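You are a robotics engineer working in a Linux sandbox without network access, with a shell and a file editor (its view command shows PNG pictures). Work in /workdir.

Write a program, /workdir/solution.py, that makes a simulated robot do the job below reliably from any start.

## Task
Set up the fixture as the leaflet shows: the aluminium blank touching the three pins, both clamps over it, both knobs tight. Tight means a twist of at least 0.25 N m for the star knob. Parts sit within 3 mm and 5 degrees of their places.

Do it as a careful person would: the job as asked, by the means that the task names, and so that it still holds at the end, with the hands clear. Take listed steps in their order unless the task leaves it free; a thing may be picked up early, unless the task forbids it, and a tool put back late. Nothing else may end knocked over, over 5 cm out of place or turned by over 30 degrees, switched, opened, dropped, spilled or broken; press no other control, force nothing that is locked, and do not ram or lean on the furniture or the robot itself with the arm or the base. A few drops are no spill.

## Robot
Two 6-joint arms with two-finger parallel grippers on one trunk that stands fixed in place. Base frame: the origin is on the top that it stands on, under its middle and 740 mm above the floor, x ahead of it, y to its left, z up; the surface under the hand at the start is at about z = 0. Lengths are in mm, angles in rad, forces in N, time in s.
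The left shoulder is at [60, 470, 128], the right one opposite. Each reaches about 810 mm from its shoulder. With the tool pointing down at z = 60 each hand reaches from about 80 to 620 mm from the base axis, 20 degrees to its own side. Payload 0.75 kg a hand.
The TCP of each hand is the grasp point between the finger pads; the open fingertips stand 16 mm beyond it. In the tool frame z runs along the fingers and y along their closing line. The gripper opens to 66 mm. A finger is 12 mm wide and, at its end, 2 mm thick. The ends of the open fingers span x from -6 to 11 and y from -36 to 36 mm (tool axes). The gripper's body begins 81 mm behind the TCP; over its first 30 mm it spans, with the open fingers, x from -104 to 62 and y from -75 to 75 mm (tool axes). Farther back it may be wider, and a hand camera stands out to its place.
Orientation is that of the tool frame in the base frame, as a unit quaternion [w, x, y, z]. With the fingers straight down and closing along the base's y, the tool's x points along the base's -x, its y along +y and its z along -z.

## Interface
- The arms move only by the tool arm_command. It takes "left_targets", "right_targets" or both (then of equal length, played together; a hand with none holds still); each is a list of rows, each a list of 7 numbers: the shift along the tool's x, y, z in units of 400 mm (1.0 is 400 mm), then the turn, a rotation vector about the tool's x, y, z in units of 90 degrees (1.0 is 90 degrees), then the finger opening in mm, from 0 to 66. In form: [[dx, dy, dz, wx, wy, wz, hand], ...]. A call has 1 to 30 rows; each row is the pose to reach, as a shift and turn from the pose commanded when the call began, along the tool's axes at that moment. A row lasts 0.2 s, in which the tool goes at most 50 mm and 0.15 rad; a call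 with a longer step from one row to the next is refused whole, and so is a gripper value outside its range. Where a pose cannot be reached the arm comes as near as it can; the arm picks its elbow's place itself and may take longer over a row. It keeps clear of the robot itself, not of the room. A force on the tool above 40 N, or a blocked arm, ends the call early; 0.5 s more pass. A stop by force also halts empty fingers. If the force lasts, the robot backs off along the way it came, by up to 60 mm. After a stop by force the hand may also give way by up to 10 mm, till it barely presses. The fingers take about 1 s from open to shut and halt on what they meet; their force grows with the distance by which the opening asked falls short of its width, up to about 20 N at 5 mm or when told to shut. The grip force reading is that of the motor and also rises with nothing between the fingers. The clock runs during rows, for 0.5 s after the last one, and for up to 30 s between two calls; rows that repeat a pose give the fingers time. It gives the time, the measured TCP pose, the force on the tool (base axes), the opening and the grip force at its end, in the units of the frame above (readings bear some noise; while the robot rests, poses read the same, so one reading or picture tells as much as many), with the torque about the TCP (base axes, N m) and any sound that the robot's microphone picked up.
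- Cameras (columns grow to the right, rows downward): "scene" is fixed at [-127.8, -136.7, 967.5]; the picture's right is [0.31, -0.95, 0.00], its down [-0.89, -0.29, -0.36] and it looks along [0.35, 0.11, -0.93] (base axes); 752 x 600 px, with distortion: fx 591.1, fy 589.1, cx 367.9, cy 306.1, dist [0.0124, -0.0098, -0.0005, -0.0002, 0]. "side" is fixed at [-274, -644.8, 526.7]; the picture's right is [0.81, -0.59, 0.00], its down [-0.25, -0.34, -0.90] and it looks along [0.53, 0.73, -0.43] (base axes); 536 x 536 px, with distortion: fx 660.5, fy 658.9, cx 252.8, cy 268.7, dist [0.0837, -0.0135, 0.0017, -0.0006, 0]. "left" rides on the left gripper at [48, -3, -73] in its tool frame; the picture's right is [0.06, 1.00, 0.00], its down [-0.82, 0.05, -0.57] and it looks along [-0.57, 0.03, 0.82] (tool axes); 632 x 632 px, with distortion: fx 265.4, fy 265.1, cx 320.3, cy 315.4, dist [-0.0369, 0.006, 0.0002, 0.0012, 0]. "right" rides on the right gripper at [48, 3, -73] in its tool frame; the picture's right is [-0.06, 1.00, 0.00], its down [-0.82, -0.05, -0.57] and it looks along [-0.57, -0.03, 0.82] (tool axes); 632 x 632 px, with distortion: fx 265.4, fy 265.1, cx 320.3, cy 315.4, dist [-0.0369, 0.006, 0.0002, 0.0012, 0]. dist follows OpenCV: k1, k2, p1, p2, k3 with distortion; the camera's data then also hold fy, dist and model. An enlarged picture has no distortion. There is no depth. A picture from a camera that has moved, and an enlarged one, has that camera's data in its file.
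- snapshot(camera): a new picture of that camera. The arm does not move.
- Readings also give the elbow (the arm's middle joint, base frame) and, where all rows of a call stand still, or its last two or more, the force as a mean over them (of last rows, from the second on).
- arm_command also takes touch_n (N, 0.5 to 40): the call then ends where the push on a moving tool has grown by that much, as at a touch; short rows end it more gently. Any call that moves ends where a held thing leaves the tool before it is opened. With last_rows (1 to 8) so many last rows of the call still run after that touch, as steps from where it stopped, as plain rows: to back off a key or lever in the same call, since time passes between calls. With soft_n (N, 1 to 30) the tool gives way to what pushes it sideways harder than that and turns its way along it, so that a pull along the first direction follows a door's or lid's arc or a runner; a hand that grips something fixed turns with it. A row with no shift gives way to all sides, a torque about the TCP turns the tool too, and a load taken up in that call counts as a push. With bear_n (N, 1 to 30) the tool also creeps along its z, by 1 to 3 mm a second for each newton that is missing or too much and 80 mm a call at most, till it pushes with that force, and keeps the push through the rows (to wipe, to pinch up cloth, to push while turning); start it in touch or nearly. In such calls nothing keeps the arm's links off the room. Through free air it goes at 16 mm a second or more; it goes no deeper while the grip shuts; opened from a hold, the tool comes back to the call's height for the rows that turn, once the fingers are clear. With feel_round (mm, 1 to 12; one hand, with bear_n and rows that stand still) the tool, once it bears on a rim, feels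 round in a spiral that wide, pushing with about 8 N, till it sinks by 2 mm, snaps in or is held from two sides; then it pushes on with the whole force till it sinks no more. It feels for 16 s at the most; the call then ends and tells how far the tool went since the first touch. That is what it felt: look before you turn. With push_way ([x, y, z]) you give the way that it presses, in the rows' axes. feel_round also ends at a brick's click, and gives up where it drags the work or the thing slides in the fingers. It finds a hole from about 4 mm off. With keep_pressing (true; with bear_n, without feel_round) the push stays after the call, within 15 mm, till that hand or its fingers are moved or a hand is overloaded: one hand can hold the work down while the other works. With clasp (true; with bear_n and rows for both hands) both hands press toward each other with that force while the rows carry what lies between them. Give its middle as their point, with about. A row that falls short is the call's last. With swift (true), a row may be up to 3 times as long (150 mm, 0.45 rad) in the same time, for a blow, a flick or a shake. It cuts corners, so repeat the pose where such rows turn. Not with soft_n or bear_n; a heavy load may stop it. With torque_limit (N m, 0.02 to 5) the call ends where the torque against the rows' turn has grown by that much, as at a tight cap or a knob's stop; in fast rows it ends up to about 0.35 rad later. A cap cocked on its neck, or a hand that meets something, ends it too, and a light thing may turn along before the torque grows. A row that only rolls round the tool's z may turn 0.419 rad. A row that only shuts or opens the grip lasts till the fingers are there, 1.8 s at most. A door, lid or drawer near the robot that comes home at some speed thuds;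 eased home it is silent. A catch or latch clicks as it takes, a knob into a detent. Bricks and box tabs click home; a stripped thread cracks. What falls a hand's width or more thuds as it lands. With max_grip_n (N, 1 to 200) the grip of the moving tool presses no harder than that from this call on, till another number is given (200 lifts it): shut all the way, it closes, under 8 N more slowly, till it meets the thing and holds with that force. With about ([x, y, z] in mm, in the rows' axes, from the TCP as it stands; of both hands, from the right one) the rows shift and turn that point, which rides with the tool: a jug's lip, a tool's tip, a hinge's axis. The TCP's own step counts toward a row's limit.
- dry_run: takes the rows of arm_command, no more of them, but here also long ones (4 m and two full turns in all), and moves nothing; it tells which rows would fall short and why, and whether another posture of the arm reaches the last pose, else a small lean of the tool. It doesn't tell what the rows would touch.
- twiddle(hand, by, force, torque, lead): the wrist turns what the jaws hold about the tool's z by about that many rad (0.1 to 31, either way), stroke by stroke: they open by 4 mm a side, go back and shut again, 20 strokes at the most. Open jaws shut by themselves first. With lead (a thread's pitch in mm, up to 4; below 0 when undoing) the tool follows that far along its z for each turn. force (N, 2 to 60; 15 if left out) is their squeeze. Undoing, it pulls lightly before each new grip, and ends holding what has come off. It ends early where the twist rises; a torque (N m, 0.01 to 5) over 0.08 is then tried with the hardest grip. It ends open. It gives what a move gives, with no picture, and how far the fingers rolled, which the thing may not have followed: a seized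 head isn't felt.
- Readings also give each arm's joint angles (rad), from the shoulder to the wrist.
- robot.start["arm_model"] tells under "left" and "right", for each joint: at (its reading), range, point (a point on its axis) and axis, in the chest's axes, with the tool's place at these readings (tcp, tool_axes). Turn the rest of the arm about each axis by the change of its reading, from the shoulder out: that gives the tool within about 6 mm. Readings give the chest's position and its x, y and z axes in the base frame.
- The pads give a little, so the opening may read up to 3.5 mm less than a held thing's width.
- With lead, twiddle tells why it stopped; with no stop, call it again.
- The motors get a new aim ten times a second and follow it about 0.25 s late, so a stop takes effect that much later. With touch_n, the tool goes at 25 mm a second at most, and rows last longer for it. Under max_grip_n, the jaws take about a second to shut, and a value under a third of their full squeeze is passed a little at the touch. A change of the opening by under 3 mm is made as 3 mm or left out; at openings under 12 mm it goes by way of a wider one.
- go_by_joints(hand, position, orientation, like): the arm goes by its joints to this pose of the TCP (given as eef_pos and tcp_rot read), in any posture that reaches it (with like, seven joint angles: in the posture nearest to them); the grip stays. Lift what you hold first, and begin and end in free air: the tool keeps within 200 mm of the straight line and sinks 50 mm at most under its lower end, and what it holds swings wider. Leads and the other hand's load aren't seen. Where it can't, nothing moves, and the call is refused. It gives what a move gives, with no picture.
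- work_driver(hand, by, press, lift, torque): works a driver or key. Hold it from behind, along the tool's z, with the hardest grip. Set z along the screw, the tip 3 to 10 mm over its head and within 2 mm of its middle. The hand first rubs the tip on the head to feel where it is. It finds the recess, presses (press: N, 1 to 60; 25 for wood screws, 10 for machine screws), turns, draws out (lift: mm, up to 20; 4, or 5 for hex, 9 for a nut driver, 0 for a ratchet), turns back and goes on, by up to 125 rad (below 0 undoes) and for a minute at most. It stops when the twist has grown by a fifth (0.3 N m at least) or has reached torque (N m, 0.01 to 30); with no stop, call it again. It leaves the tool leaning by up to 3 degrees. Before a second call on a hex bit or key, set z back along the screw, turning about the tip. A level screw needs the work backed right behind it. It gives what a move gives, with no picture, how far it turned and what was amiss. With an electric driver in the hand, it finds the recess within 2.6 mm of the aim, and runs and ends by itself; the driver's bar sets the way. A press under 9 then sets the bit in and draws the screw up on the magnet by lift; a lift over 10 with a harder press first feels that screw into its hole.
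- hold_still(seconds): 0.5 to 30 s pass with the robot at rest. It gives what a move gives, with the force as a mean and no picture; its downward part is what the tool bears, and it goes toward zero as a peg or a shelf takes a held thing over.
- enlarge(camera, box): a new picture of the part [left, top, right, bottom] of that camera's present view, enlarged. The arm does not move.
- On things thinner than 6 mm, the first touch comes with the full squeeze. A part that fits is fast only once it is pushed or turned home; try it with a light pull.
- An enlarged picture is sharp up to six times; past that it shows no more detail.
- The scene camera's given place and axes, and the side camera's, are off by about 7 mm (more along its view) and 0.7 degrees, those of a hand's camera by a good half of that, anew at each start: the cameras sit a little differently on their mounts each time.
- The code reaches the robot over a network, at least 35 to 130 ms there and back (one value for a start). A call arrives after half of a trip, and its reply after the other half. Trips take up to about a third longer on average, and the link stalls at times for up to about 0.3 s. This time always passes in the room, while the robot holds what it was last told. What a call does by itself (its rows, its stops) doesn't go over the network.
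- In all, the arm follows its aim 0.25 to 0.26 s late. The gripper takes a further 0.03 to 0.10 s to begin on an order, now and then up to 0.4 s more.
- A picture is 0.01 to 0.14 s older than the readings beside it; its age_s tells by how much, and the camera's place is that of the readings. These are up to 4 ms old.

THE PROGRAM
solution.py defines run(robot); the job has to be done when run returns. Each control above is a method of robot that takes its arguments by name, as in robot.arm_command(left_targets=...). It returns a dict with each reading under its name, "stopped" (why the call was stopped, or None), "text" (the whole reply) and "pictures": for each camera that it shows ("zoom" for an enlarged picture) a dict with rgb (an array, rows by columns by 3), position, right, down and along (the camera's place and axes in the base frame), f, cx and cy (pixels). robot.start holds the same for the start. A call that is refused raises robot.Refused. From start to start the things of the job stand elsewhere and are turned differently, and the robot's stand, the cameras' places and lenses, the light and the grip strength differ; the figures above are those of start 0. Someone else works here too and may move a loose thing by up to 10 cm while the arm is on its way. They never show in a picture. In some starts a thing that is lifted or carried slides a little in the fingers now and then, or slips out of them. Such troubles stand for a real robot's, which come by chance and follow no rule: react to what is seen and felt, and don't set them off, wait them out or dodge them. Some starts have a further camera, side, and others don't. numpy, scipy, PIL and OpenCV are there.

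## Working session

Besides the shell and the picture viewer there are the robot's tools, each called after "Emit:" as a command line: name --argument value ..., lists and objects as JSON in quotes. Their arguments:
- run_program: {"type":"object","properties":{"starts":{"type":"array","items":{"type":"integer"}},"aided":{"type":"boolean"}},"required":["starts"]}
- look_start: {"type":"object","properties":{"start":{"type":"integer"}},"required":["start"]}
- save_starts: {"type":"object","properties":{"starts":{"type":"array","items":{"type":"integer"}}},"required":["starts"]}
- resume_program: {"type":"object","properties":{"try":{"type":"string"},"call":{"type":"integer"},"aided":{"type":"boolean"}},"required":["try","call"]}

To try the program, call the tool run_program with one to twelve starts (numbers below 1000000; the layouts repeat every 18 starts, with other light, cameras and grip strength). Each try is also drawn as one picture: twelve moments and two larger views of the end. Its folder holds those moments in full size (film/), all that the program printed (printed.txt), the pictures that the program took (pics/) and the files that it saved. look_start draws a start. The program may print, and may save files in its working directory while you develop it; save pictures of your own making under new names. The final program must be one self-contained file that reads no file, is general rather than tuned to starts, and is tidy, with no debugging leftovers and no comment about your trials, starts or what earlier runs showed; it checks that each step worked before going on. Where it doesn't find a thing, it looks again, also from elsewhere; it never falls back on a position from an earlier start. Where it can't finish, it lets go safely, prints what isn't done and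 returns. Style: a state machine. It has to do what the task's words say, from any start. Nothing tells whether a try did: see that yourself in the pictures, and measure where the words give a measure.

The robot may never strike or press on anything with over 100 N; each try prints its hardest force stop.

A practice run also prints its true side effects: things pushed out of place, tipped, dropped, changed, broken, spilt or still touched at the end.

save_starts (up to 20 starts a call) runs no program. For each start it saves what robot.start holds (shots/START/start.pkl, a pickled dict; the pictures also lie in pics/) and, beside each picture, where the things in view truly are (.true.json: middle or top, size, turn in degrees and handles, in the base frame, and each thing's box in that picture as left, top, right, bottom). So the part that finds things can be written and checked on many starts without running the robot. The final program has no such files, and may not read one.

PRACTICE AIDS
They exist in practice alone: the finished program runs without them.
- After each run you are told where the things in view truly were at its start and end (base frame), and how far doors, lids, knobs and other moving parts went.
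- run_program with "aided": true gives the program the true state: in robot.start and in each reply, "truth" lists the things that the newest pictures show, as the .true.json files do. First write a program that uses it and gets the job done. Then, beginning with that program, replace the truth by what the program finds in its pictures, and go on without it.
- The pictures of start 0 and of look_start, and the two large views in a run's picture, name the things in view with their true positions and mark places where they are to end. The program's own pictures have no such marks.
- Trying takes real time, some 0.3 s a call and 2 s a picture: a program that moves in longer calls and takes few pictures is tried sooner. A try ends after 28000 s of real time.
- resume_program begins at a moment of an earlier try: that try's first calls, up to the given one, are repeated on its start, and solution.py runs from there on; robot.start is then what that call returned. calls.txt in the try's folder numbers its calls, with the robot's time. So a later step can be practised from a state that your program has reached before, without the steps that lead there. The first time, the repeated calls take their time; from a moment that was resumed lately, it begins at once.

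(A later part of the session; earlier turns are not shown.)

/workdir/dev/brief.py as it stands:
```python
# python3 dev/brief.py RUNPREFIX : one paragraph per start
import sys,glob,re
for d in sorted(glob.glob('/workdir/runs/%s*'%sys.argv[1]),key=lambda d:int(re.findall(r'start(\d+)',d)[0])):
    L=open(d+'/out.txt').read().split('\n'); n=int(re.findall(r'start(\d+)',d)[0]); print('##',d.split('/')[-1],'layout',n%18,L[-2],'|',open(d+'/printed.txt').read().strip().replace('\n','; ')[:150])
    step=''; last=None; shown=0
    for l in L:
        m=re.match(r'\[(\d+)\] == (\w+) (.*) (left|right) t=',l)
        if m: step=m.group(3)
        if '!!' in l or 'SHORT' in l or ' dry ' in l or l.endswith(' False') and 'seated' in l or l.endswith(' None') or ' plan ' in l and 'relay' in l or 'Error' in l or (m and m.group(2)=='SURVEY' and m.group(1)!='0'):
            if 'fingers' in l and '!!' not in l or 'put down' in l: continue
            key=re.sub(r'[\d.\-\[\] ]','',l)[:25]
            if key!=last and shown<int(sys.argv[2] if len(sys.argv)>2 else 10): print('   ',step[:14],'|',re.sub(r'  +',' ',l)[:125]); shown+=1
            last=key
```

Emit:
run_program --starts '[0,1,2,4,7,8,14,17]' --aided true

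```text
start 0: the program ran to its end; ended at 1278 s after 802 calls; force stops 0; side effects: none; picture: runs/021_start0/film.png
truly, at the start (base frame, mm): fixture plate middle [238.0, 61.0, 32.0], turned -34.0 degrees; locating pin middle [200.0, 271.0, 19.0], turned 104.0 degrees; locating pin middle [485.0, 238.0, 19.0], turned 165.0 degrees; locating pin middle [440.0, 218.0, 19.0], turned 159.0 degrees; aluminium blank middle [423.0, 89.0, 10.0], turned -107.0 degrees; strap clamp middle [402.0, -211.0, 7.0], turned 86.0 degrees; strap clamp middle [128.0, -132.0, 7.0], turned -67.0 degrees; star knob middle [453.0, -90.0, 11.0], turned -30.0 degrees; star knob middle [320.0, -271.0, 11.0], turned 33.0 degrees; clamp rest middle [275.0, -145.0, 14.0], turned -90.0 degrees; pin rack middle [248.0, 260.0, 9.0], turned -90.0 degrees; fixture leaflet middle [608.0, 19.0, 133.0], turned -90.0 degrees; brass thumb nut middle [328.0, 480.0, 8.0], turned -90.0 degrees; flanged bush middle [248.0, 480.0, 11.0], turned -90.0 degrees
truly, at the end (base frame, mm): fixture plate middle [238.0, 61.0, 32.0], turned -34.0 degrees; locating pin middle [276.0, 90.0, 22.0], turned -90.0 degrees; locating pin middle [184.0, 115.0, 22.0], turned 0.0 degrees; locating pin middle [226.0, 124.0, 22.0], turned -6.0 degrees; aluminium blank middle [233.0, 78.0, 26.0], turned 146.0 degrees; strap clamp middle [207.0, 42.0, 32.0], turned -33.0 degrees; strap clamp middle [299.0, 37.0, 32.0], turned 56.0 degrees; star knob middle [309.0, 32.0, 59.0], turned -10.0 degrees; star knob middle [200.0, 32.0, 59.0], turned 151.0 degrees; flanged bush middle [248.0, 480.0, 11.0], turned -90.0 degrees; steel roller middle [268.0, 561.0, 20.0], turned -90.0 degrees; brass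 thumb nut middle [328.0, 480.0, 8.0], turned -90.0 degrees; steel roller middle [228.0, 561.0, 20.0], turned -90.0 degrees; brass thumb nut middle [338.0, 545.0, 8.0], turned -90.0 degrees; steel roller middle [268.0, 597.0, 20.0], turned -90.0 degrees; steel roller middle [228.0, 597.0, 20.0], turned -90.0 degrees

start 1: the program ran to its end; ended at 1469 s after 988 calls; force stops 0; side effects: none; picture: runs/021_start1/film.png
truly, at the start (base frame, mm): fixture plate middle [238.0, 50.0, 32.0], turned -90.0 degrees; locating pin middle [121.0, 142.0, 19.0], turned -77.0 degrees; locating pin middle [383.0, 184.0, 19.0], turned 31.0 degrees; locating pin middle [254.0, 272.0, 19.0], turned 102.0 degrees; aluminium blank middle [358.0, 336.0, 10.0], turned 129.0 degrees; strap clamp middle [361.0, -160.0, 7.0], turned 88.0 degrees; strap clamp middle [84.0, 44.0, 7.0], turned 134.0 degrees; star knob middle [414.0, -56.0, 11.0], turned -101.0 degrees; star knob middle [328.0, -104.0, 11.0], turned 167.0 degrees; clamp rest middle [225.0, -145.0, 14.0], turned -90.0 degrees; fixture leaflet middle [561.0, 124.0, 133.0], turned -86.0 degrees; pin rack middle [198.0, 260.0, 9.0], turned -90.0 degrees; brass thumb nut middle [278.0, 480.0, 8.0], turned -90.0 degrees; flanged bush middle [198.0, 480.0, 11.0], turned -90.0 degrees
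truly, at the end (base frame, mm): fixture plate middle [238.0, 50.0, 32.0], turned -90.0 degrees; locating pin middle [253.0, 125.0, 22.0], turned 22.0 degrees; locating pin middle [283.0, 95.0, 22.0], turned -86.0 degrees; locating pin middle [283.0, 35.0, 22.0], turned -76.0 degrees; aluminium blank middle [249.0, 63.0, 26.0], turned -90.0 degrees; strap clamp middle [253.0, -14.0, 32.0], turned 0.0 degrees; strap clamp middle [204.0, 65.0, 32.0], turned -90.0 degrees; star knob middle [253.0, -25.0, 59.0], turned -18.0 degrees; star knob middle [193.0, 65.0, 59.0], turned -174.0 degrees; brass thumb nut middle [278.0, 480.0, 8.0], turned -90.0 degrees; flanged bush middle [198.0, 480.0, 11.0], turned -90.0 degrees; steel roller middle [218.0, 561.0, 20.0], turned -90.0 degrees; brass thumb nut middle [288.0, 545.0, 8.0], turned -90.0 degrees; steel roller middle [178.0, 561.0, 20.0], turned -90.0 degrees; steel roller middle [218.0, 597.0, 20.0], turned -90.0 degrees; steel roller middle [178.0, 597.0, 20.0], turned -90.0 degrees

start 2: the program ran to its end; ended at 1562 s after 971 calls; force stops 2, the hardest at 44 N; side effects: none; picture: runs/021_start2/film.png
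truly, at the start (base frame, mm): fixture plate middle [370.0, -39.0, 32.0], turned 104.0 degrees; locating pin middle [172.0, 156.0, 19.0], turned 101.0 degrees; locating pin middle [132.0, 25.0, 19.0], turned -175.0 degrees; locating pin middle [118.0, 244.0, 19.0], turned 41.0 degrees; aluminium blank middle [341.0, 185.0, 10.0], turned 76.0 degrees; strap clamp middle [122.0, -92.0, 7.0], turned -177.0 degrees; strap clamp middle [87.0, -173.0, 7.0], turned 68.0 degrees; star knob middle [221.0, -49.0, 11.0], turned -100.0 degrees; star knob middle [405.0, -383.0, 11.0], turned 38.0 degrees; pin rack middle [248.0, 160.0, 9.0], turned -90.0 degrees; clamp rest middle [275.0, -245.0, 14.0], turned -90.0 degrees; fixture leaflet middle [601.0, 31.0, 133.0], turned -96.0 degrees; flanged bush middle [248.0, 380.0, 11.0], turned -90.0 degrees; brass thumb nut middle [328.0, 380.0, 8.0], turned -90.0 degrees
truly, at the end (base frame, mm): fixture plate middle [370.0, -39.0, 32.0], turned 104.0 degrees; locating pin middle [322.0, -36.0, 22.0], turned 93.0 degrees; locating pin middle [337.0, -94.0, 22.0], turned -42.0 degrees; locating pin middle [374.0, -116.0, 22.0], turned -107.0 degrees; aluminium blank middle [362.0, -55.0, 26.0], turned 104.0 degrees; strap clamp middle [406.0, -46.0, 32.0], turned 104.0 degrees; strap clamp middle [339.0, 20.0, 32.0], turned -166.0 degrees; star knob middle [417.0, -43.0, 59.0], turned 156.0 degrees; star knob middle [337.0, 30.0, 59.0], turned -89.0 degrees; steel roller middle [268.0, 461.0, 20.0], turned -90.0 degrees; steel roller middle [268.0, 497.0, 20.0], turned -90.0 degrees; steel roller middle [228.0, 461.0, 20.0], turned -90.0 degrees; steel roller middle [228.0, 497.0, 20.0], turned -90.0 degrees; steel roller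 middle [268.0, 533.0, 20.0], turned -90.0 degrees; steel roller middle [228.0, 533.0, 20.0], turned -90.0 degrees; brass thumb nut middle [338.0, 445.0, 8.0], turned -90.0 degrees

start 4: the program ran to its end; ended at 1263 s after 812 calls; force stops 0; side effects: none; picture: runs/021_start4/film.png
truly, at the start (base frame, mm): fixture plate middle [317.0, -2.0, 32.0], turned -19.0 degrees; locating pin middle [148.0, 183.0, 19.0], turned 11.0 degrees; locating pin middle [150.0, -9.0, 19.0], turned -97.0 degrees; locating pin middle [134.0, 108.0, 19.0], turned -15.0 degrees; aluminium blank middle [368.0, 261.0, 10.0], turned -130.0 degrees; strap clamp middle [123.0, -86.0, 7.0], turned -162.0 degrees; strap clamp middle [185.0, -353.0, 7.0], turned 164.0 degrees; star knob middle [302.0, -292.0, 11.0], turned 158.0 degrees; star knob middle [394.0, -162.0, 11.0], turned -80.0 degrees; clamp rest middle [275.0, -195.0, 14.0], turned -90.0 degrees; fixture leaflet middle [571.0, -7.0, 133.0], turned -87.0 degrees; pin rack middle [248.0, 210.0, 9.0], turned -90.0 degrees; brass thumb nut middle [328.0, 430.0, 8.0], turned -90.0 degrees
truly, at the end (base frame, mm): fixture plate middle [317.0, -2.0, 32.0], turned -19.0 degrees; locating pin middle [251.0, 37.0, 22.0], turned -120.0 degrees; locating pin middle [289.0, 56.0, 22.0], turned -8.0 degrees; locating pin middle [346.0, 36.0, 22.0], turned 60.0 degrees; aluminium blank middle [308.0, 13.0, 26.0], turned 161.0 degrees; strap clamp middle [383.0, -8.0, 32.0], turned 71.0 degrees; strap clamp middle [292.0, -29.0, 32.0], turned -19.0 degrees; star knob middle [282.0, -324.0, 11.0], turned 136.0 degrees; star knob middle [288.0, -40.0, 59.0], turned -24.0 degrees; steel roller middle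 [268.0, 511.0, 20.0], turned -90.0 degrees; steel roller middle [228.0, 511.0, 20.0], turned -90.0 degrees; steel roller middle [268.0, 547.0, 20.0], turned -90.0 degrees; flanged bush middle [248.0, 430.0, 11.0], turned -90.0 degrees; steel roller middle [228.0, 547.0, 20.0], turned -90.0 degrees; brass thumb nut middle [338.0, 495.0, 8.0], turned -90.0 degrees; brass thumb nut middle [328.0, 430.0, 8.0], turned -90.0 degrees
Not done: knob tight on B6 (the plate or the part was not found)

start 7: the program ran to its end; ended at 399 s after 220 calls; force stops 0; side effects: none; picture: runs/021_start7/film.png
truly, at the start (base frame, mm): fixture plate middle [363.0, 76.0, 32.0], turned 170.0 degrees; locating pin middle [190.0, 315.0, 19.0], turned -108.0 degrees; locating pin middle [433.0, 224.0, 19.0], turned -82.0 degrees; locating pin middle [421.0, 274.0, 19.0], turned 108.0 degrees; aluminium blank middle [338.0, 290.0, 10.0], turned -63.0 degrees; strap clamp middle [135.0, 129.0, 7.0], turned 174.0 degrees; strap clamp middle [346.0, -176.0, 12.0], turned -89.0 degrees; star knob middle [323.0, -211.0, 11.0], turned -179.0 degrees; star knob middle [369.0, -267.0, 11.0], turned -158.0 degrees; clamp rest middle [362.0, -109.0, 14.0], turned -75.0 degrees; pin rack middle [248.0, 260.0, 9.0], turned -90.0 degrees; fixture leaflet middle [623.0, -2.0, 133.0], turned -92.0 degrees; brass thumb nut middle [328.0, 480.0, 8.0], turned -90.0 degrees; flanged bush middle [248.0, 480.0, 11.0], turned -90.0 degrees
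truly, at the end (base frame, mm): fixture plate middle [363.0, 76.0, 32.0], turned 170.0 degrees; locating pin middle [239.0, 269.0, 37.0], turned -141.0 degrees; locating pin middle [433.0, 224.0, 19.0], turned -82.0 degrees; locating pin middle [399.0, 24.0, 22.0], turned 141.0 degrees; aluminium blank middle [338.0, 290.0, 10.0], turned -63.0 degrees; strap clamp middle [135.0, 129.0, 7.0], turned 174.0 degrees; strap clamp middle [346.0, -176.0, 12.0], turned -89.0 degrees; star knob middle [323.0, -211.0, 11.0], turned -179.0 degrees; star knob middle [369.0, -267.0, 11.0], turned -158.0 degrees; flanged bush middle [248.0, 480.0, 11.0], turned -90.0 degrees; brass thumb nut middle [328.0, 480.0, 8.0], turned -90.0 degrees; pin rack middle [248.0, 260.0, 9.0], turned -90.0 degrees
Not done: pin in A4 (dropped on purpose)
Not done: pin in B1
Not done: blank against the pins
Not done: clamp on D3
Not done: clamp on B6
Not done: knob tight on D3
Not done: knob tight on B6

start 8: the program ran to its end; ended at 1545 s after 1164 calls; force stops 1, the hardest at 48 N; side effects: none; picture: runs/021_start8/film.png
truly, at the start (base frame, mm): fixture plate middle [270.0, -11.0, 32.0], turned 175.0 degrees; locating pin middle [206.0, 341.0, 19.0], turned 174.0 degrees; locating pin middle [151.0, 254.0, 19.0], turned -67.0 degrees; locating pin middle [471.0, -29.0, 19.0], turned -86.0 degrees; aluminium blank middle [348.0, 218.0, 10.0], turned -55.0 degrees; strap clamp middle [513.0, -264.0, 7.0], turned -54.0 degrees; strap clamp middle [399.0, -211.0, 7.0], turned -21.0 degrees; star knob middle [343.0, -374.0, 11.0], turned 0.0 degrees; star knob middle [125.0, -139.0, 11.0], turned 93.0 degrees; clamp rest middle [275.0, -195.0, 14.0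], turned -90.0 degrees; pin rack middle [248.0, 210.0, 9.0], turned -90.0 degrees; fixture leaflet middle [600.0, 89.0, 133.0], turned -88.0 degrees; brass thumb nut middle [328.0, 430.0, 8.0], turned -90.0 degrees; flanged bush middle [248.0, 430.0, 11.0], turned -90.0 degrees; brass thumb nut middle [338.0, 495.0, 8.0], turned -90.0 degrees; steel roller middle [268.0, 511.0, 20.0], turned -90.0 degrees
truly, at the end (base frame, mm): fixture plate middle [270.0, -11.0, 32.0], turned 175.0 degrees; locating pin middle [251.0, -55.0, 22.0], turned 119.0 degrees; locating pin middle [344.0, -32.0, 22.0], turned 74.0 degrees; locating pin middle [311.0, -60.0, 22.0], turned -151.0 degrees; aluminium blank middle [283.0, -24.0, 26.0], turned -5.0 degrees; strap clamp middle [513.0, -264.0, 7.0], turned -54.0 degrees; strap clamp middle [399.0, -211.0, 7.0], turned -21.0 degrees; star knob middle [343.0, -374.0, 11.0], turned 0.0 degrees; star knob middle [125.0, -139.0, 11.0], turned 93.0 degrees; steel roller middle [268.0, 511.0, 20.0], turned -90.0 degrees; steel roller middle [228.0, 511.0, 20.0], turned -90.0 degrees; steel roller middle [268.0, 547.0, 20.0], turned -90.0 degrees; flanged bush middle [248.0, 430.0, 11.0], turned -90.0 degrees; steel roller middle [228.0, 547.0, 20.0], turned -90.0 degrees; brass thumb nut middle [338.0, 495.0, 8.0], turned -90.0 degrees; brass thumb nut middle [328.0, 430.0, 8.0], turned -90.0 degrees
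Not done: blank against the pins (dropped on purpose)
Not done: clamp on D3
Not done: clamp on B6
Not done: knob tight on D3
Not done: knob tight on B6

start 14: the program ran to its end; ended at 885 s after 639 calls; force stops 0; side effects: none; picture: runs/021_start14/film.png
truly, at the start (base frame, mm): fixture plate middle [207.0, -54.0, 32.0], turned 79.0 degrees; locating pin middle [185.0, 179.0, 19.0], turned -155.0 degrees; locating pin middle [76.0, -49.0, 19.0], turned -167.0 degrees; locating pin middle [466.0, 49.0, 19.0], turned -106.0 degrees; aluminium blank middle [104.0, 235.0, 10.0], turned 92.0 degrees; strap clamp middle [330.0, -350.0, 7.0], turned 170.0 degrees; strap clamp middle [416.0, -436.0, 7.0], turned -171.0 degrees; star knob middle [394.0, 17.0, 11.0], turned -18.0 degrees; star knob middle [466.0, -281.0, 11.0], turned 93.0 degrees; pin rack middle [248.0, 160.0, 9.0], turned -90.0 degrees; fixture leaflet middle [590.0, -4.0, 133.0], turned -91.0 degrees; clamp rest middle [363.0, -262.0, 14.0], turned -99.0 degrees; flanged bush middle [248.0, 380.0, 11.0], turned -90.0 degrees; brass thumb nut middle [328.0, 380.0, 8.0], turned -90.0 degrees
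truly, at the end (base frame, mm): fixture plate middle [208.0, -54.0, 32.0], turned 79.0 degrees; locating pin middle [185.0, 179.0, 19.0], turned -155.0 degrees; locating pin middle [155.0, -90.0, 22.0], turned 45.0 degrees; locating pin middle [108.0, 96.0, 8.0], turned 1.0 degrees; aluminium blank middle [104.0, 235.0, 10.0], turned 92.0 degrees; strap clamp middle [330.0, -350.0, 7.0], turned 170.0 degrees; strap clamp middle [416.0, -436.0, 7.0], turned -171.0 degrees; star knob middle [394.0, 17.0, 11.0], turned -18.0 degrees; star knob middle [466.0, -281.0, 11.0], turned 93.0 degrees; steel roller middle [268.0, 461.0, 20.0], turned -90.0 degrees; steel roller middle [268.0, 497.0, 20.0], turned -90.0 degrees; steel roller middle [228.0, 461.0, 20.0], turned -90.0 degrees; steel roller middle [228.0, 497.0, 20.0], turned -90.0 degrees; steel roller middle [268.0, 533.0, 20.0], turned -90.0 degrees; steel roller middle [228.0, 533.0, 20.0], turned -90.0 degrees; steel roller middle [268.0, 569.0, 20.0], turned -90.0 degrees
Not done: pin in A2 (stopped in row 4 (left hand): the arm was blocked (hand on something outside); the commanded pose is now the measured one)
Not done: pin in A4
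Not done: pin in B1
Not done: blank against the pins
Not done: clamp on D3
Not done: clamp on B6
Not done: knob tight on D3
Not done: knob tight on B6

start 17: the program ran to its end; ended at 1213 s after 818 calls; force stops 0; side effects: none; picture: runs/021_start17/film.png
truly, at the start (base frame, mm): fixture plate middle [288.0, -50.0, 32.0], turned -90.0 degrees; locating pin middle [162.0, 184.0, 19.0], turned -141.0 degrees; locating pin middle [116.0, -58.0, 19.0], turned 74.0 degrees; locating pin middle [451.0, -89.0, 19.0], turned -87.0 degrees; aluminium blank middle [367.0, 172.0, 10.0], turned 118.0 degrees; strap clamp middle [146.0, -130.0, 7.0], turned 107.0 degrees; strap clamp middle [400.0, -295.0, 7.0], turned 82.0 degrees; star knob middle [361.0, -200.0, 11.0], turned -55.0 degrees; star knob middle [58.0, -281.0, 11.0], turned -156.0 degrees; clamp rest middle [275.0, -245.0, 14.0], turned -90.0 degrees; pin rack middle [248.0, 160.0, 9.0], turned -90.0 degrees; fixture leaflet middle [601.0, 42.0, 133.0], turned -90.0 degrees; brass thumb nut middle [328.0, 380.0, 8.0], turned -90.0 degrees; flanged bush middle [248.0, 380.0, 11.0], turned -90.0 degrees
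truly, at the end (base frame, mm): fixture plate middle [288.0, -50.0, 32.0], turned -90.0 degrees; locating pin middle [303.0, 25.0, 22.0], turned 0.0 degrees; locating pin middle [333.0, -5.0, 22.0], turned 56.0 degrees; locating pin middle [333.0, -65.0, 22.0], turned 114.0 degrees; aluminium blank middle [299.0, -37.0, 26.0], turned -90.0 degrees; strap clamp middle [303.0, -114.0, 32.0], turned -1.0 degrees; strap clamp middle [254.0, -34.0, 32.0], turned -90.0 degrees; star knob middle [243.0, -35.0, 59.0], turned -68.0 degrees; star knob middle [303.0, -125.0, 59.0], turned 18.0 degrees; steel roller middle [268.0, 461.0, 20.0], turned -90.0 degrees; steel roller middle [268.0, 497.0, 20.0], turned -90.0 degrees; steel roller middle [228.0, 461.0, 20.0], turned -90.0 degrees; steel roller middle [228.0, 497.0, 20.0], turned -90.0 degrees; steel roller middle [268.0, 533.0, 20.0], turned -90.0 degrees; steel roller middle [228.0, 533.0, 20.0], turned -90.0 degrees; brass thumb nut middle [338.0, 445.0, 8.0], turned -90.0 degrees
```

```bash
cd /workdir && python3 dev/brief.py 021 30
```

```text
## 021_start0 layout 0 [802] cpu 69 | 
    pin in A2 | [62] !! DROPPED at [402. 196. 76.3] row 10 of 31
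    pin in A2 | [62] !! Stopped dropped on purpose
    pin in A2 | [70] plan left relay w 16 o 38 c 2 tilt 15 at [414.2 198.7 17.8] q [0.7 0.4 1.9 0.3 0.7 2.4] effort 0.8
    pin in B1 | [165] == SURVEY pin in B1 left t=271
    pin in B1 | [189] plan left relay w 16 o 38 c 0 tilt 0 at [425.5 197.3 18.5] q [0.7 0.5 1.6 0. 1.1 2.6] effort 0.5
    pin in B1 | [212] !! DROPPED at [424.7 211.5 49.7] row 12 of 31
    pin in B1 | [212] !! Stopped dropped on purpose
    pin in B1 | [220] plan left relay w 16 o 38 c 0 tilt 33 at [432.3 215.5 18.6] q [ 0.4 0.6 1.5 -0.5 1.3 -0.5] effort 2.1
    clamp on D3 | [392] !! DROPPED at [ 384.1 -152.3 55.6] row 6 of 31
    clamp on D3 | [392] !! Stopped dropped on purpose
    clamp on B6 | [468] !! DROPPED at [203.5 -65.6 79.9] row 14 of 31
    clamp on B6 | [468] !! Stopped dropped on purpose
    knob tight on  | [639] !! Trouble the fingers came down on something
    knob tight on  | [666] !! DROPPED at [444.7 -81.1 61.1] row 3 of 31
    knob tight on  | [666] !! Stopped dropped on purpose
     | [793] seated pin in A2 0.58 share 0.49 [ 0.2 0.5 0.1 0.3 -0. -0.1] z 0.0 None
     | [793] seated pin in B1 0.68 share 0.50 [-0.3 0.9 -1.1 0.1 -0.1 -0. ] z 0.0 None
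## 021_start1 layout 1 [988] cpu 78 | 
    pin in A2 | [66] !! DROPPED at [383.3 175.4 64.3] row 1 of 25
    pin in A2 | [66] !! Stopped dropped on purpose
    pin in A2 | [74] plan left relay w 16 o 38 c 0 tilt 29 at [345.8 163.1 16.1] q [1. 0.4 1.9 0.6 1. 1.2] effort 1.3
    pin in A4 | [174] !! DROPPED at [356.3 126.9 61.8] row 15 of 29
    pin in A4 | [174] !! Stopped dropped on purpose
    pin in A4 | [182] plan left relay w 16 o 38 c 0 tilt 33 at [353.5 114.8 18.2] q [1. 0.9 1. 0.2 1.8 1. ] effort 2.5
    pin in A4 | [219] !! Trouble the part is not seen in the fingers
    blank against  | [363] !! DROPPED at [350.6 299.9 47.9] row 7 of 31
    blank against  | [363] !! Stopped dropped on purpose
    clamp on D3 | [448] !! DROPPED at [347.8 -97. 95.1] row 7 of 31
    clamp on D3 | [448] !! Stopped dropped on purpose
    clamp on D3 | [459] dry left hand would fall short: row 6, 7 (row 6: the arm would meet the other arm; short by 57.0 mm and 0.122 rad; no c
    clamp on D3 | [460] plan left relay w 24 o 46 c 4 tilt 26 at [79.7 38.4 17.6] q [ 1.3 0.3 2. -0.7 0.7 -1.6] effort 5.5
    clamp on B6 | [545] == SURVEY clamp on B6 left t=794
    clamp on B6 | [571] plan right relay w 24 o 33 c 4 tilt 44 at [ 286.7 -152.4 20.2] q [ 0.6 0.3 2.1 1.1 0.9 -2.3] effort 11.5
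    clamp on B6 | [593] !! DROPPED at [ 317.5 -195.9 68.2] row 11 of 29
    clamp on B6 | [593] !! Stopped dropped on purpose
    clamp on B6 | [601] plan right relay w 12 o 34 c 0 tilt 45 at [ 376.3 -186.2 22.1] q [ 0.4 0.6 1.7 0.8 1.3 -2.3] effort 3.0
    knob tight on  | [751] !! DROPPED at [302.2 -57.1 74.4] row 4 of 25
    knob tight on  | [751] !! Stopped dropped on purpose
## 021_start2 layout 2 [971] cpu 78 | 
    pin in A2 | [44] dry right hand would fall short: row 6, 7 (row 6: the arm would meet the other arm; short by 130.0 mm and 0.122 rad; no 
    pin in A2 | [68] !! DROPPED at [256.1 16.4 66.8] row 11 of 29
    pin in A2 | [68] !! Stopped dropped on purpose
    pin in A4 | [156] !! DROPPED at [241. 12.2 62.4] row 13 of 27
    pin in A4 | [156] !! Stopped dropped on purpose
    pin in A4 | [163] dry right hand would fall short: row 5, 6, 7 (row 5: the arm would meet the other arm; short by 5.0 mm and 0.017 rad; n
    pin in A4 | [164] plan right relay w 16 o 38 c 0 tilt 14 at [250.3 5.5 17.8] q [ 1.3 0.7 1.2 -0.3 1.3 -1.3] effort 2.5
    pin in A4 | [272] !! Stopped stopped in row 3 (right hand): the force on the tool passed its limit at 44 N (the readings are from after t
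    pin in A4 | [280] plan right relay w 16 o 38 c 0 tilt 33 at [ 382.9 -285.6 18.2] q [0.3 0.1 2.4 1.1 0.4 2. ] effort 2.0
    pin in A4 | [301] !! Stopped stopped in row 3 (right hand): the force on the tool passed its limit at 44 N (the readings are from after t
    pin in A4 | [309] plan right relay w 16 o 25 c 0 tilt 47 at [ 386.7 -283.9 21.2] q [ 0.4 0.1 2.5 2.3 0.4 -2.3] effort 7.9
    pin in B1 | [396] plan left relay w 16 o 38 c 0 tilt 2 at [117.9 243.1 36.1] q [ 1.3 -0.2 2.5 0. 0.8 -0. ] effort 0.5
    pin in B1 | [430] dry right hand would fall short: row 6, 7 (row 6: the arm would meet the other arm; short by 116.0 mm and 0.262 rad; no
    clamp on D3 | [552] !! DROPPED at [147.8 -84.5 57. ] row 2 of 31
    clamp on D3 | [552] !! Stopped dropped on purpose
    clamp on B6 | [629] !! DROPPED at [ 170.3 -136.5 56.1] row 15 of 31
    clamp on B6 | [629] !! Stopped dropped on purpose
    clamp on B6 | [636] dry left hand would fall short: row 6, 7 (row 6: the arm would meet the other arm; short by 141.0 mm and 0.175 rad; no 
    knob tight on  | [689] dry right hand would fall short: row 6, 7 (row 6: the arm would meet the other arm; short by 80.0 mm and 0.175 rad; no 
    knob tight on  | [808] plan right relay w 38 o 60 c 0 tilt 0 at [ 414. -378.4 26. ] q [ 0.2 0.2 2. -0. 0.9 0.1] effort 0.0
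    knob tight on  | [842] dry left hand would fall short: row 6, 7 (row 6: the arm would meet the other arm; short by 113.0 mm and 0.244 rad; no 
     | [966] seated pin in B1 0.59 share 0.48 [-0.4 -0.1 -0. -0.2 -0.1 0.1] z 0.0 None
## 021_start4 layout 4 [812] cpu 76 | Not done: knob tight on B6 (the plate or the part was not found)
    pin in A2 | [65] !! DROPPED at [195.4 0.9 92.5] row 4 of 17
    pin in A2 | [65] !! Stopped dropped on purpose
    pin in A2 | [72] dry right hand would fall short: row 6, 7 (row 6: the arm would meet the other arm; short by 87.0 mm and 0.052 rad; no c
    pin in A2 | [73] plan right relay w 16 o 38 c 0 tilt 14 at [147.4 -9.9 17.8] q [1.3 0.6 1.4 0.2 1.3 0.9] effort 0.5
    blank against  | [310] plan left relay w 52 o 66.0 c 4 tilt 0 at [359.5 237.5 23.7] q [0.7 0.3 1.9 0. 1. 1.5] effort 0.2
    knob tight on  | [510] !! DROPPED at [ 310.3 -248.9 86.5] row 4 of 25
    knob tight on  | [510] !! Stopped dropped on purpose
    knob tight on  | [627] == SURVEY knob tight on B6 right t=986
    knob tight on  | [649] == SURVEY knob tight on B6 left t=1029
    knob tight on  | [684] !! Trouble there is no way to take the part to its place
    knob tight on  | [714] == SURVEY knob tight on B6 right t=1114
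    knob tight on  | [775] !! Trouble there is no way to take the part to its place
    knob tight on  | [810] == SURVEY knob tight on B6 left t=1258
## 021_start7 layout 7 [220] cpu 71 | Not done: pin in A4 (dropped on purpose); Not done: pin in B1; Not done: blank against the pins; Not done: clamp on D3; Not done: clamp on B6; Not don
    pin in A2 | [65] !! DROPPED at [449.9 175.1 82.8] row 11 of 31
    pin in A2 | [65] !! Stopped dropped on purpose
    pin in A4 | [130] !! DROPPED at [251.9 252.3 98.7] row 9 of 31
    pin in A4 | [130] !! Stopped dropped on purpose
    pin in A4 | [153] plan left relay w 16 o 38 c 2 tilt 15 at [233.3 261.5 50.1] q [ 1. -0.2 2.5 0.3 0.7 0.6] effort 5.9
## 021_start8 layout 8 [1164] cpu 71 | Not done: blank against the pins (dropped on purpose); Not done: clamp on D3; Not done: clamp on B6; Not done: knob tight on D3; Not done: knob tight 
    pin in A2 | [68] !! DROPPED at [436.1 -41.6 71.4] row 7 of 31
    pin in A2 | [68] !! Stopped dropped on purpose
    pin in A4 | [143] !! DROPPED at [202.6 278.5 68.7] row 7 of 31
    pin in A4 | [143] !! Stopped dropped on purpose
    pin in A4 | [151] plan left relay w 10 o 32 c 4 tilt 0 at [204.2 295.9 18.5] q [ 0.9 -0.1 2.5 0. 0.8 -2.8] effort 1.1
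    pin in A4 | [213] !! Stopped stopped in row 3 (left hand): the force on the tool passed its limit at 48 N (the readings are from after th
    pin in A4 | [221] plan left relay w 16 o 38 c 0 tilt 47 at [303.1 320.6 21.5] q [ 0.8 -0.1 2.8 2.2 0.5 -2.4] effort 9.4
    blank against  | [389] !! DROPPED at [363.6 76.4 82.1] row 12 of 31
    blank against  | [389] !! Stopped dropped on purpose
    blank against  | [446] seated blank against the pins 1.00 share 1.00 [ 1.4 -0.6 -0.5 0.2 0.1 -0.2] z 9.5 False
    blank against  | [447] dry right hand would fall short: row 6, 7 (row 6: the arm would meet the other arm; short by 94.0 mm and 0.017 rad; no 
    blank against  | [488] seated blank against the pins 1.00 share 1.00 [ 1. -0.5 -0.7 0.3 0. -0.3] z 9.3 False
## 021_start14 layout 14 [639] cpu 86 | Not done: pin in A2 (stopped in row 4 (left hand): the arm was blocked (hand on something outside); the commanded pose is now the measured one); Not d
    pin in A2 | [44] dry right hand would fall short: row 5, 6, 7 (row 5: the arm would meet the other arm; short by 16.0 mm and 0.017 rad; n
    pin in A2 | [66] !! DROPPED at [ 148.7 -142.1 76. ] row 12 of 31
    pin in A2 | [66] !! Stopped dropped on purpose
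    pin in A2 | [90] !! Stopped stopped in row 15 (right hand): the held thing left the tool; the commanded pose is now the measured one
    pin in A2 | [132] seated pin in A2 0.76 share 0.84 [-0.6 0.5 -3.1 0. 0.2 0.1] z -16.1 False
    pin in A2 | [136] !! Trouble the part is not where it was
    pin in A2 | [221] !! Stopped stopped in row 4 (left hand): the arm was blocked (hand on something outside); the commanded pose is now the
    pin in A2 | [243] plan left relay w 16 o 38 c 0 tilt 0 at [ 89.5 134.6 18.5] q [ 1.5 0.2 2.1 0. 0.9 -0.5] effort 0.2
## 021_start17 layout 17 [818] cpu 63 | 
    pin in A2 | [44] dry right hand would fall short: row 6, 7 (row 6: the arm would meet the other arm; short by 81.0 mm and 0.14 rad; no cl
    pin in A2 | [64] !! Stopped stopped in row 6 (right hand): the held thing left the tool; the commanded pose is now the measured one
    pin in B1 | [185] !! DROPPED at [172.2 154.7 59.3] row 3 of 27
    pin in B1 | [185] !! Stopped dropped on purpose
    clamp on D3 | [317] !! DROPPED at [ 341.1 -231.5 95.7] row 14 of 31
    clamp on D3 | [317] !! Stopped dropped on purpose
    clamp on D3 | [325] plan right relay w 24 o 33 c 4 tilt 29 at [ 337.4 -254.3 16.3] q [0.4 0.2 2.1 0.6 0.9 1.1] effort 11.2
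    clamp on B6 | [470] !! DROPPED at [ 236. -119.4 85.8] row 15 of 31
    clamp on B6 | [470] !! Stopped dropped on purpose
    knob tight on  | [537] plan right relay w 38 o 60 c 0 tilt 0 at [ 347.6 -170.9 26.1] q [ 0.8 0.4 1.8 -0.1 1. 2. ] effort 2.1
    knob tight on  | [698] !! DROPPED at [ 122.6 -239.6 48.9] row 10 of 31
    knob tight on  | [698] !! Stopped dropped on purpose
```

```bash
cd /workdir && awk -F'[][]' '$2>=112' runs/021_start7/out.txt | grep -v ' settle\| plate ' | cut -c1-220 | head -90; ls runs/021_start7/*.jpg | tail -22
```

```text
[112]  plan left direct w 16 o 38 c 0 tilt 0 at [190.1 314.7  35.6] q [ 0.9 -0.3  2.6 -0.   0.8 -0.6] effort 1.0
[115]  parts pin [('upright', 186, 315, 25, 0.87, '')]
[124]  press 8 [-0.1 -0.4  0.3] strain 0.4 F [-0.9 -0.8  3.6]
[127]  load 0.92 [-0.3  0.1  0.5  0.  -0.   0. ] vs plan [ 0.2 -0.2  1.2  0.3  0.3  0.9] w 14.8
[127] == SEAT pin in A4 left t=205
[128]  route [[189, 315, 60], [215, 288, 93], [241, 262, 93], [268, 236, 93], [294, 210, 93], [311, 173, 71], [319, 126, 71], [327, 80, 84], [336, 33, 71]]
[130] !! DROPPED at [251.9 252.3  98.7] row 9 of 31
[130] !! Stopped dropped on purpose
[130] == RECOVER pin in A4 left t=210
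[132] == NEXT pin in A4 left t=213
[132] == LOCATE pin in A4 left t=213
[136]  parts pin [('upright', 236, 273, 32, 0.71, 'P')]
[136] == GRASP pin in A4 left t=217
[137]  plan left direct w 16 o 38 c 0 tilt 6 at [238.6 268.3  43.7] q [ 0.9 -0.   2.3  0.1  0.9 -0.1] effort 19.8
[140]  parts pin [('upright', 244, 264, 27, 0.65, 'P'), ('upright', 239, 268, 34, 0.5, 'P')]
[140] == GRASP pin in A4 left t=224
[141]  plan left direct w 16 o 38 c 0 tilt 16 at [241.1 268.   38.8] q [ 1.  -0.1  2.4  0.4  0.7 -2.7] effort 20.9
[144]  parts pin [('upright', 241, 280, 25, 0.65, '')]
[144] == GRASP pin in A4 left t=235
[145]  plan left direct w 16 o 38 c 0 tilt 0 at [240.6 276.   37.4] q [ 0.8 -0.1  2.4 -0.   0.8  0.7] effort 21.4
[149]  parts pin [('upright', 237, 258, 25, 0.54, ''), ('upright', 235, 260, 25, 0.53, ''), ('side', 236, 252, 8, 0.52, '')]
[151]  parts pin [('upright', 238, 262, 33, 0.66, 'P')]
[151] == GRASP pin in A4 left t=250
[153]  put down (array([410., 360.,   0.]), array([0., 0., 1.]))
[153]  plan left relay w 16 o 38 c 2 tilt 15 at [233.3 261.5  50.1] q [ 1.  -0.2  2.5  0.3  0.7  0.6] effort 5.9
[156]  parts pin [('upright', 239, 258, 29, 0.61, 'P'), ('upright', 239, 258, 28, 0.56, 'P')]
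[158]  parts pin [('upright', 236, 267, 37, 0.61, 'P'), ('upright', 236, 260, 25, 0.52, ''), ('upright', 235, 262, 34, 0.52, 'P')]
[158] == GRASP pin in A4 left t=259
[160]  put down (array([430., 320.,   0.]), array([0., 0., 1.]))
[160]  plan left relay w 16 o 38 c 2 tilt 2 at [235.1 262.7  55.3] q [ 0.9 -0.1  2.3  0.   0.9  0.6] effort 4.3
[163]  parts pin [('upright', 239, 263, 35, 0.62, 'P'), ('upright', 239, 262, 34, 0.56, 'P')]
[163] == GRASP pin in A4 left t=266
[164]  plan left direct w 16 o 38 c 0 tilt 19 at [237.  268.4  46.5] q [ 1.  -0.2  2.5  0.3  0.6 -2.3] effort 11.5
[168]  parts pin [('upright', 241, 273, 33, 0.61, 'P'), ('upright', 241, 273, 33, 0.61, 'P')]
[168] == GRASP pin in A4 left t=278
[170]  put down (array([410., 360.,   0.]), array([0., 0., 1.]))
[170]  plan left relay w 16 o 38 c 2 tilt 7 at [239.1 267.9  50.7] q [ 0.9 -0.1  2.3  0.2  0.9  0.5] effort 12.1
[174]  parts pin [('upright', 239, 260, 29, 0.66, 'P'), ('upright', 239, 260, 29, 0.61, 'P')]
[174] == GRASP pin in A4 left t=292
[176]  put down (array([430., 320.,   0.]), array([0., 0., 1.]))
[176]  plan left relay w 16 o 38 c 2 tilt 21 at [235.9 267.3  45.9] q [ 1.  -0.2  2.5  0.4  0.6 -2.5] effort 11.9
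[180]  parts pin [('upright', 237, 270, 40, 0.73, 'P')]
[180] == GRASP pin in A4 left t=304
[182]  put down (array([410., 360.,   0.]), array([0., 0., 1.]))
[182]  plan left relay w 16 o 38 c 2 tilt 0 at [241.4 269.9  57.8] q [ 0.8 -0.1  2.3 -0.   0.9 -0.8] effort 2.3
[185]  parts pin [('upright', 240, 270, 43, 0.57, 'P'), ('upright', 241, 268, 44, 0.5, 'P')]
[185] == GRASP pin in A4 left t=313
[186]  plan left direct w 16 o 25 c 0 tilt 16 at [234.6 269.4  54.3] q [ 0.8 -0.3  2.5 -0.1  0.6  1.6] effort 3.7
[189]  parts pin [('upright', 234, 262, 25, 0.64, '')]
[189] == GRASP pin in A4 left t=324
[190]  plan left direct w 16 o 38 c 0 tilt 0 at [237.1 259.2  37.3] q [ 0.9 -0.   2.3 -0.   0.8 -0.1] effort 20.8
[193]  parts pin [('upright', 243, 265, 35, 0.63, 'P')]
[193] == GRASP pin in A4 left t=333
[194]  plan left direct w 16 o 38 c 0 tilt 22 at [239.8 270.1  45.7] q [ 1.1 -0.2  2.5  0.5  0.6 -2.8] effort 19.7
[197]  parts pin [('upright', 243, 277, 29, 0.72, 'P')]
[197] == GRASP pin in A4 left t=343
[198]  plan left direct w 16 o 38 c 0 tilt 15 at [241.9 270.4  39.5] q [1.  0.  2.3 0.3 1.  0.1] effort 20.3
[201]  parts pin [('upright', 243, 263, 28, 0.67, 'P')]
[201] == GRASP pin in A4 left t=355
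[202]  plan left direct w 16 o 38 c 0 tilt 20 at [244.  267.1  39.8] q [ 0.9 -0.2  2.6  0.1  0.4 -1.2] effort 21.2
[205]  parts pin [('upright', 236, 270, 42, 0.65, 'P')]
[205] == GRASP pin in A4 left t=364
[207]  put down (array([410., 360.,   0.]), array([0., 0., 1.]))
[207]  plan left relay w 16 o 38 c 2 tilt 0 at [237.6 266.   60. ] q [ 0.9 -0.1  2.3 -0.   0.9  0.3] effort 1.1
[210]  parts pin [('upright', 242, 259, 24, 0.62, 'P'), ('upright', 242, 259, 24, 0.6, 'P')]
[210] == GRASP pin in A4 left t=373
[211]  plan left direct w 16 o 38 c 0 tilt 11 at [241.4 265.5  34.9] q [ 0.8 -0.2  2.5 -0.   0.6 -2.2] effort 21.8
[214]  parts pin [('upright', 239, 276, 29, 0.6, 'P'), ('upright', 239, 276, 29, 0.52, 'P')]
[214] == GRASP pin in A4 left t=383
[215]  plan left direct w 16 o 38 c 0 tilt 8 at [240.4 271.2  40. ] q [ 0.9 -0.   2.3  0.1  1.   0. ] effort 20.6
[218]  parts pin [('upright', 243, 263, 29, 0.63, 'P')]
[218] == GRASP pin in A4 left t=393
[218] == GIVE_UP pin in A4 left t=393
[220] cpu 71
runs/021_start7/n0115_find.jpg
runs/021_start7/n0127_load.jpg
runs/021_start7/n0136_find.jpg
runs/021_start7/n0140_find.jpg
runs/021_start7/n0144_find.jpg
runs/021_start7/n0149_find.jpg
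runs/021_start7/n0151_find.jpg
runs/021_start7/n0156_find.jpg
runs/021_start7/n0158_find.jpg
runs/021_start7/n0163_find.jpg
runs/021_start7/n0168_find.jpg
runs/021_start7/n0174_find.jpg
runs/021_start7/n0180_find.jpg
runs/021_start7/n0185_find.jpg
runs/021_start7/n0189_find.jpg
runs/021_start7/n0193_find.jpg
runs/021_start7/n0197_find.jpg
runs/021_start7/n0201_find.jpg
runs/021_start7/n0205_find.jpg
runs/021_start7/n0210_find.jpg
runs/021_start7/n0214_find.jpg
runs/021_start7/n0218_find.jpg
```

```bash
cd /workdir && cat tmp/grid.py; python3 tmp/grid.py tmp/g.png 3 640 runs/021_start7/n0{136,144,158,185,197,210}_find.jpg && ls -la tmp/g.png
```

```text
import sys, cv2, numpy as np
def grid(files,out,cols=2,size=None):
    ims=[cv2.imread(f) if isinstance(f,str) else f for f in files]
    if size: ims=[cv2.resize(i,None,fx=size/max(i.shape[:2]),fy=size/max(i.shape[:2]),interpolation=cv2.INTER_AREA) for i in ims]
    h=max(i.shape[0] for i in ims);w=max(i.shape[1] for i in ims)
    rows=(len(ims)+cols-1)//cols
    o=np.zeros((rows*h,cols*w,3),np.uint8)
    for k,i in enumerate(ims):
        i=i.copy()
        if isinstance(files[k],str): cv2.putText(i,files[k].split('/')[-1][:-4],(5,18),0,0.55,(0,255,255),2)
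        o[k//cols*h:k//cols*h+i.shape[0],k%cols*w:k%cols*w+i.shape[1]]=i
    cv2.imwrite(out,o)
if __name__=='__main__':
    grid(sys.argv[4:],sys.argv[1],int(sys.argv[2]),int(sys.argv[3]) or None)
-rw-r--r-- 1 agent agent 1480155 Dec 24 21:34 tmp/g.png
```

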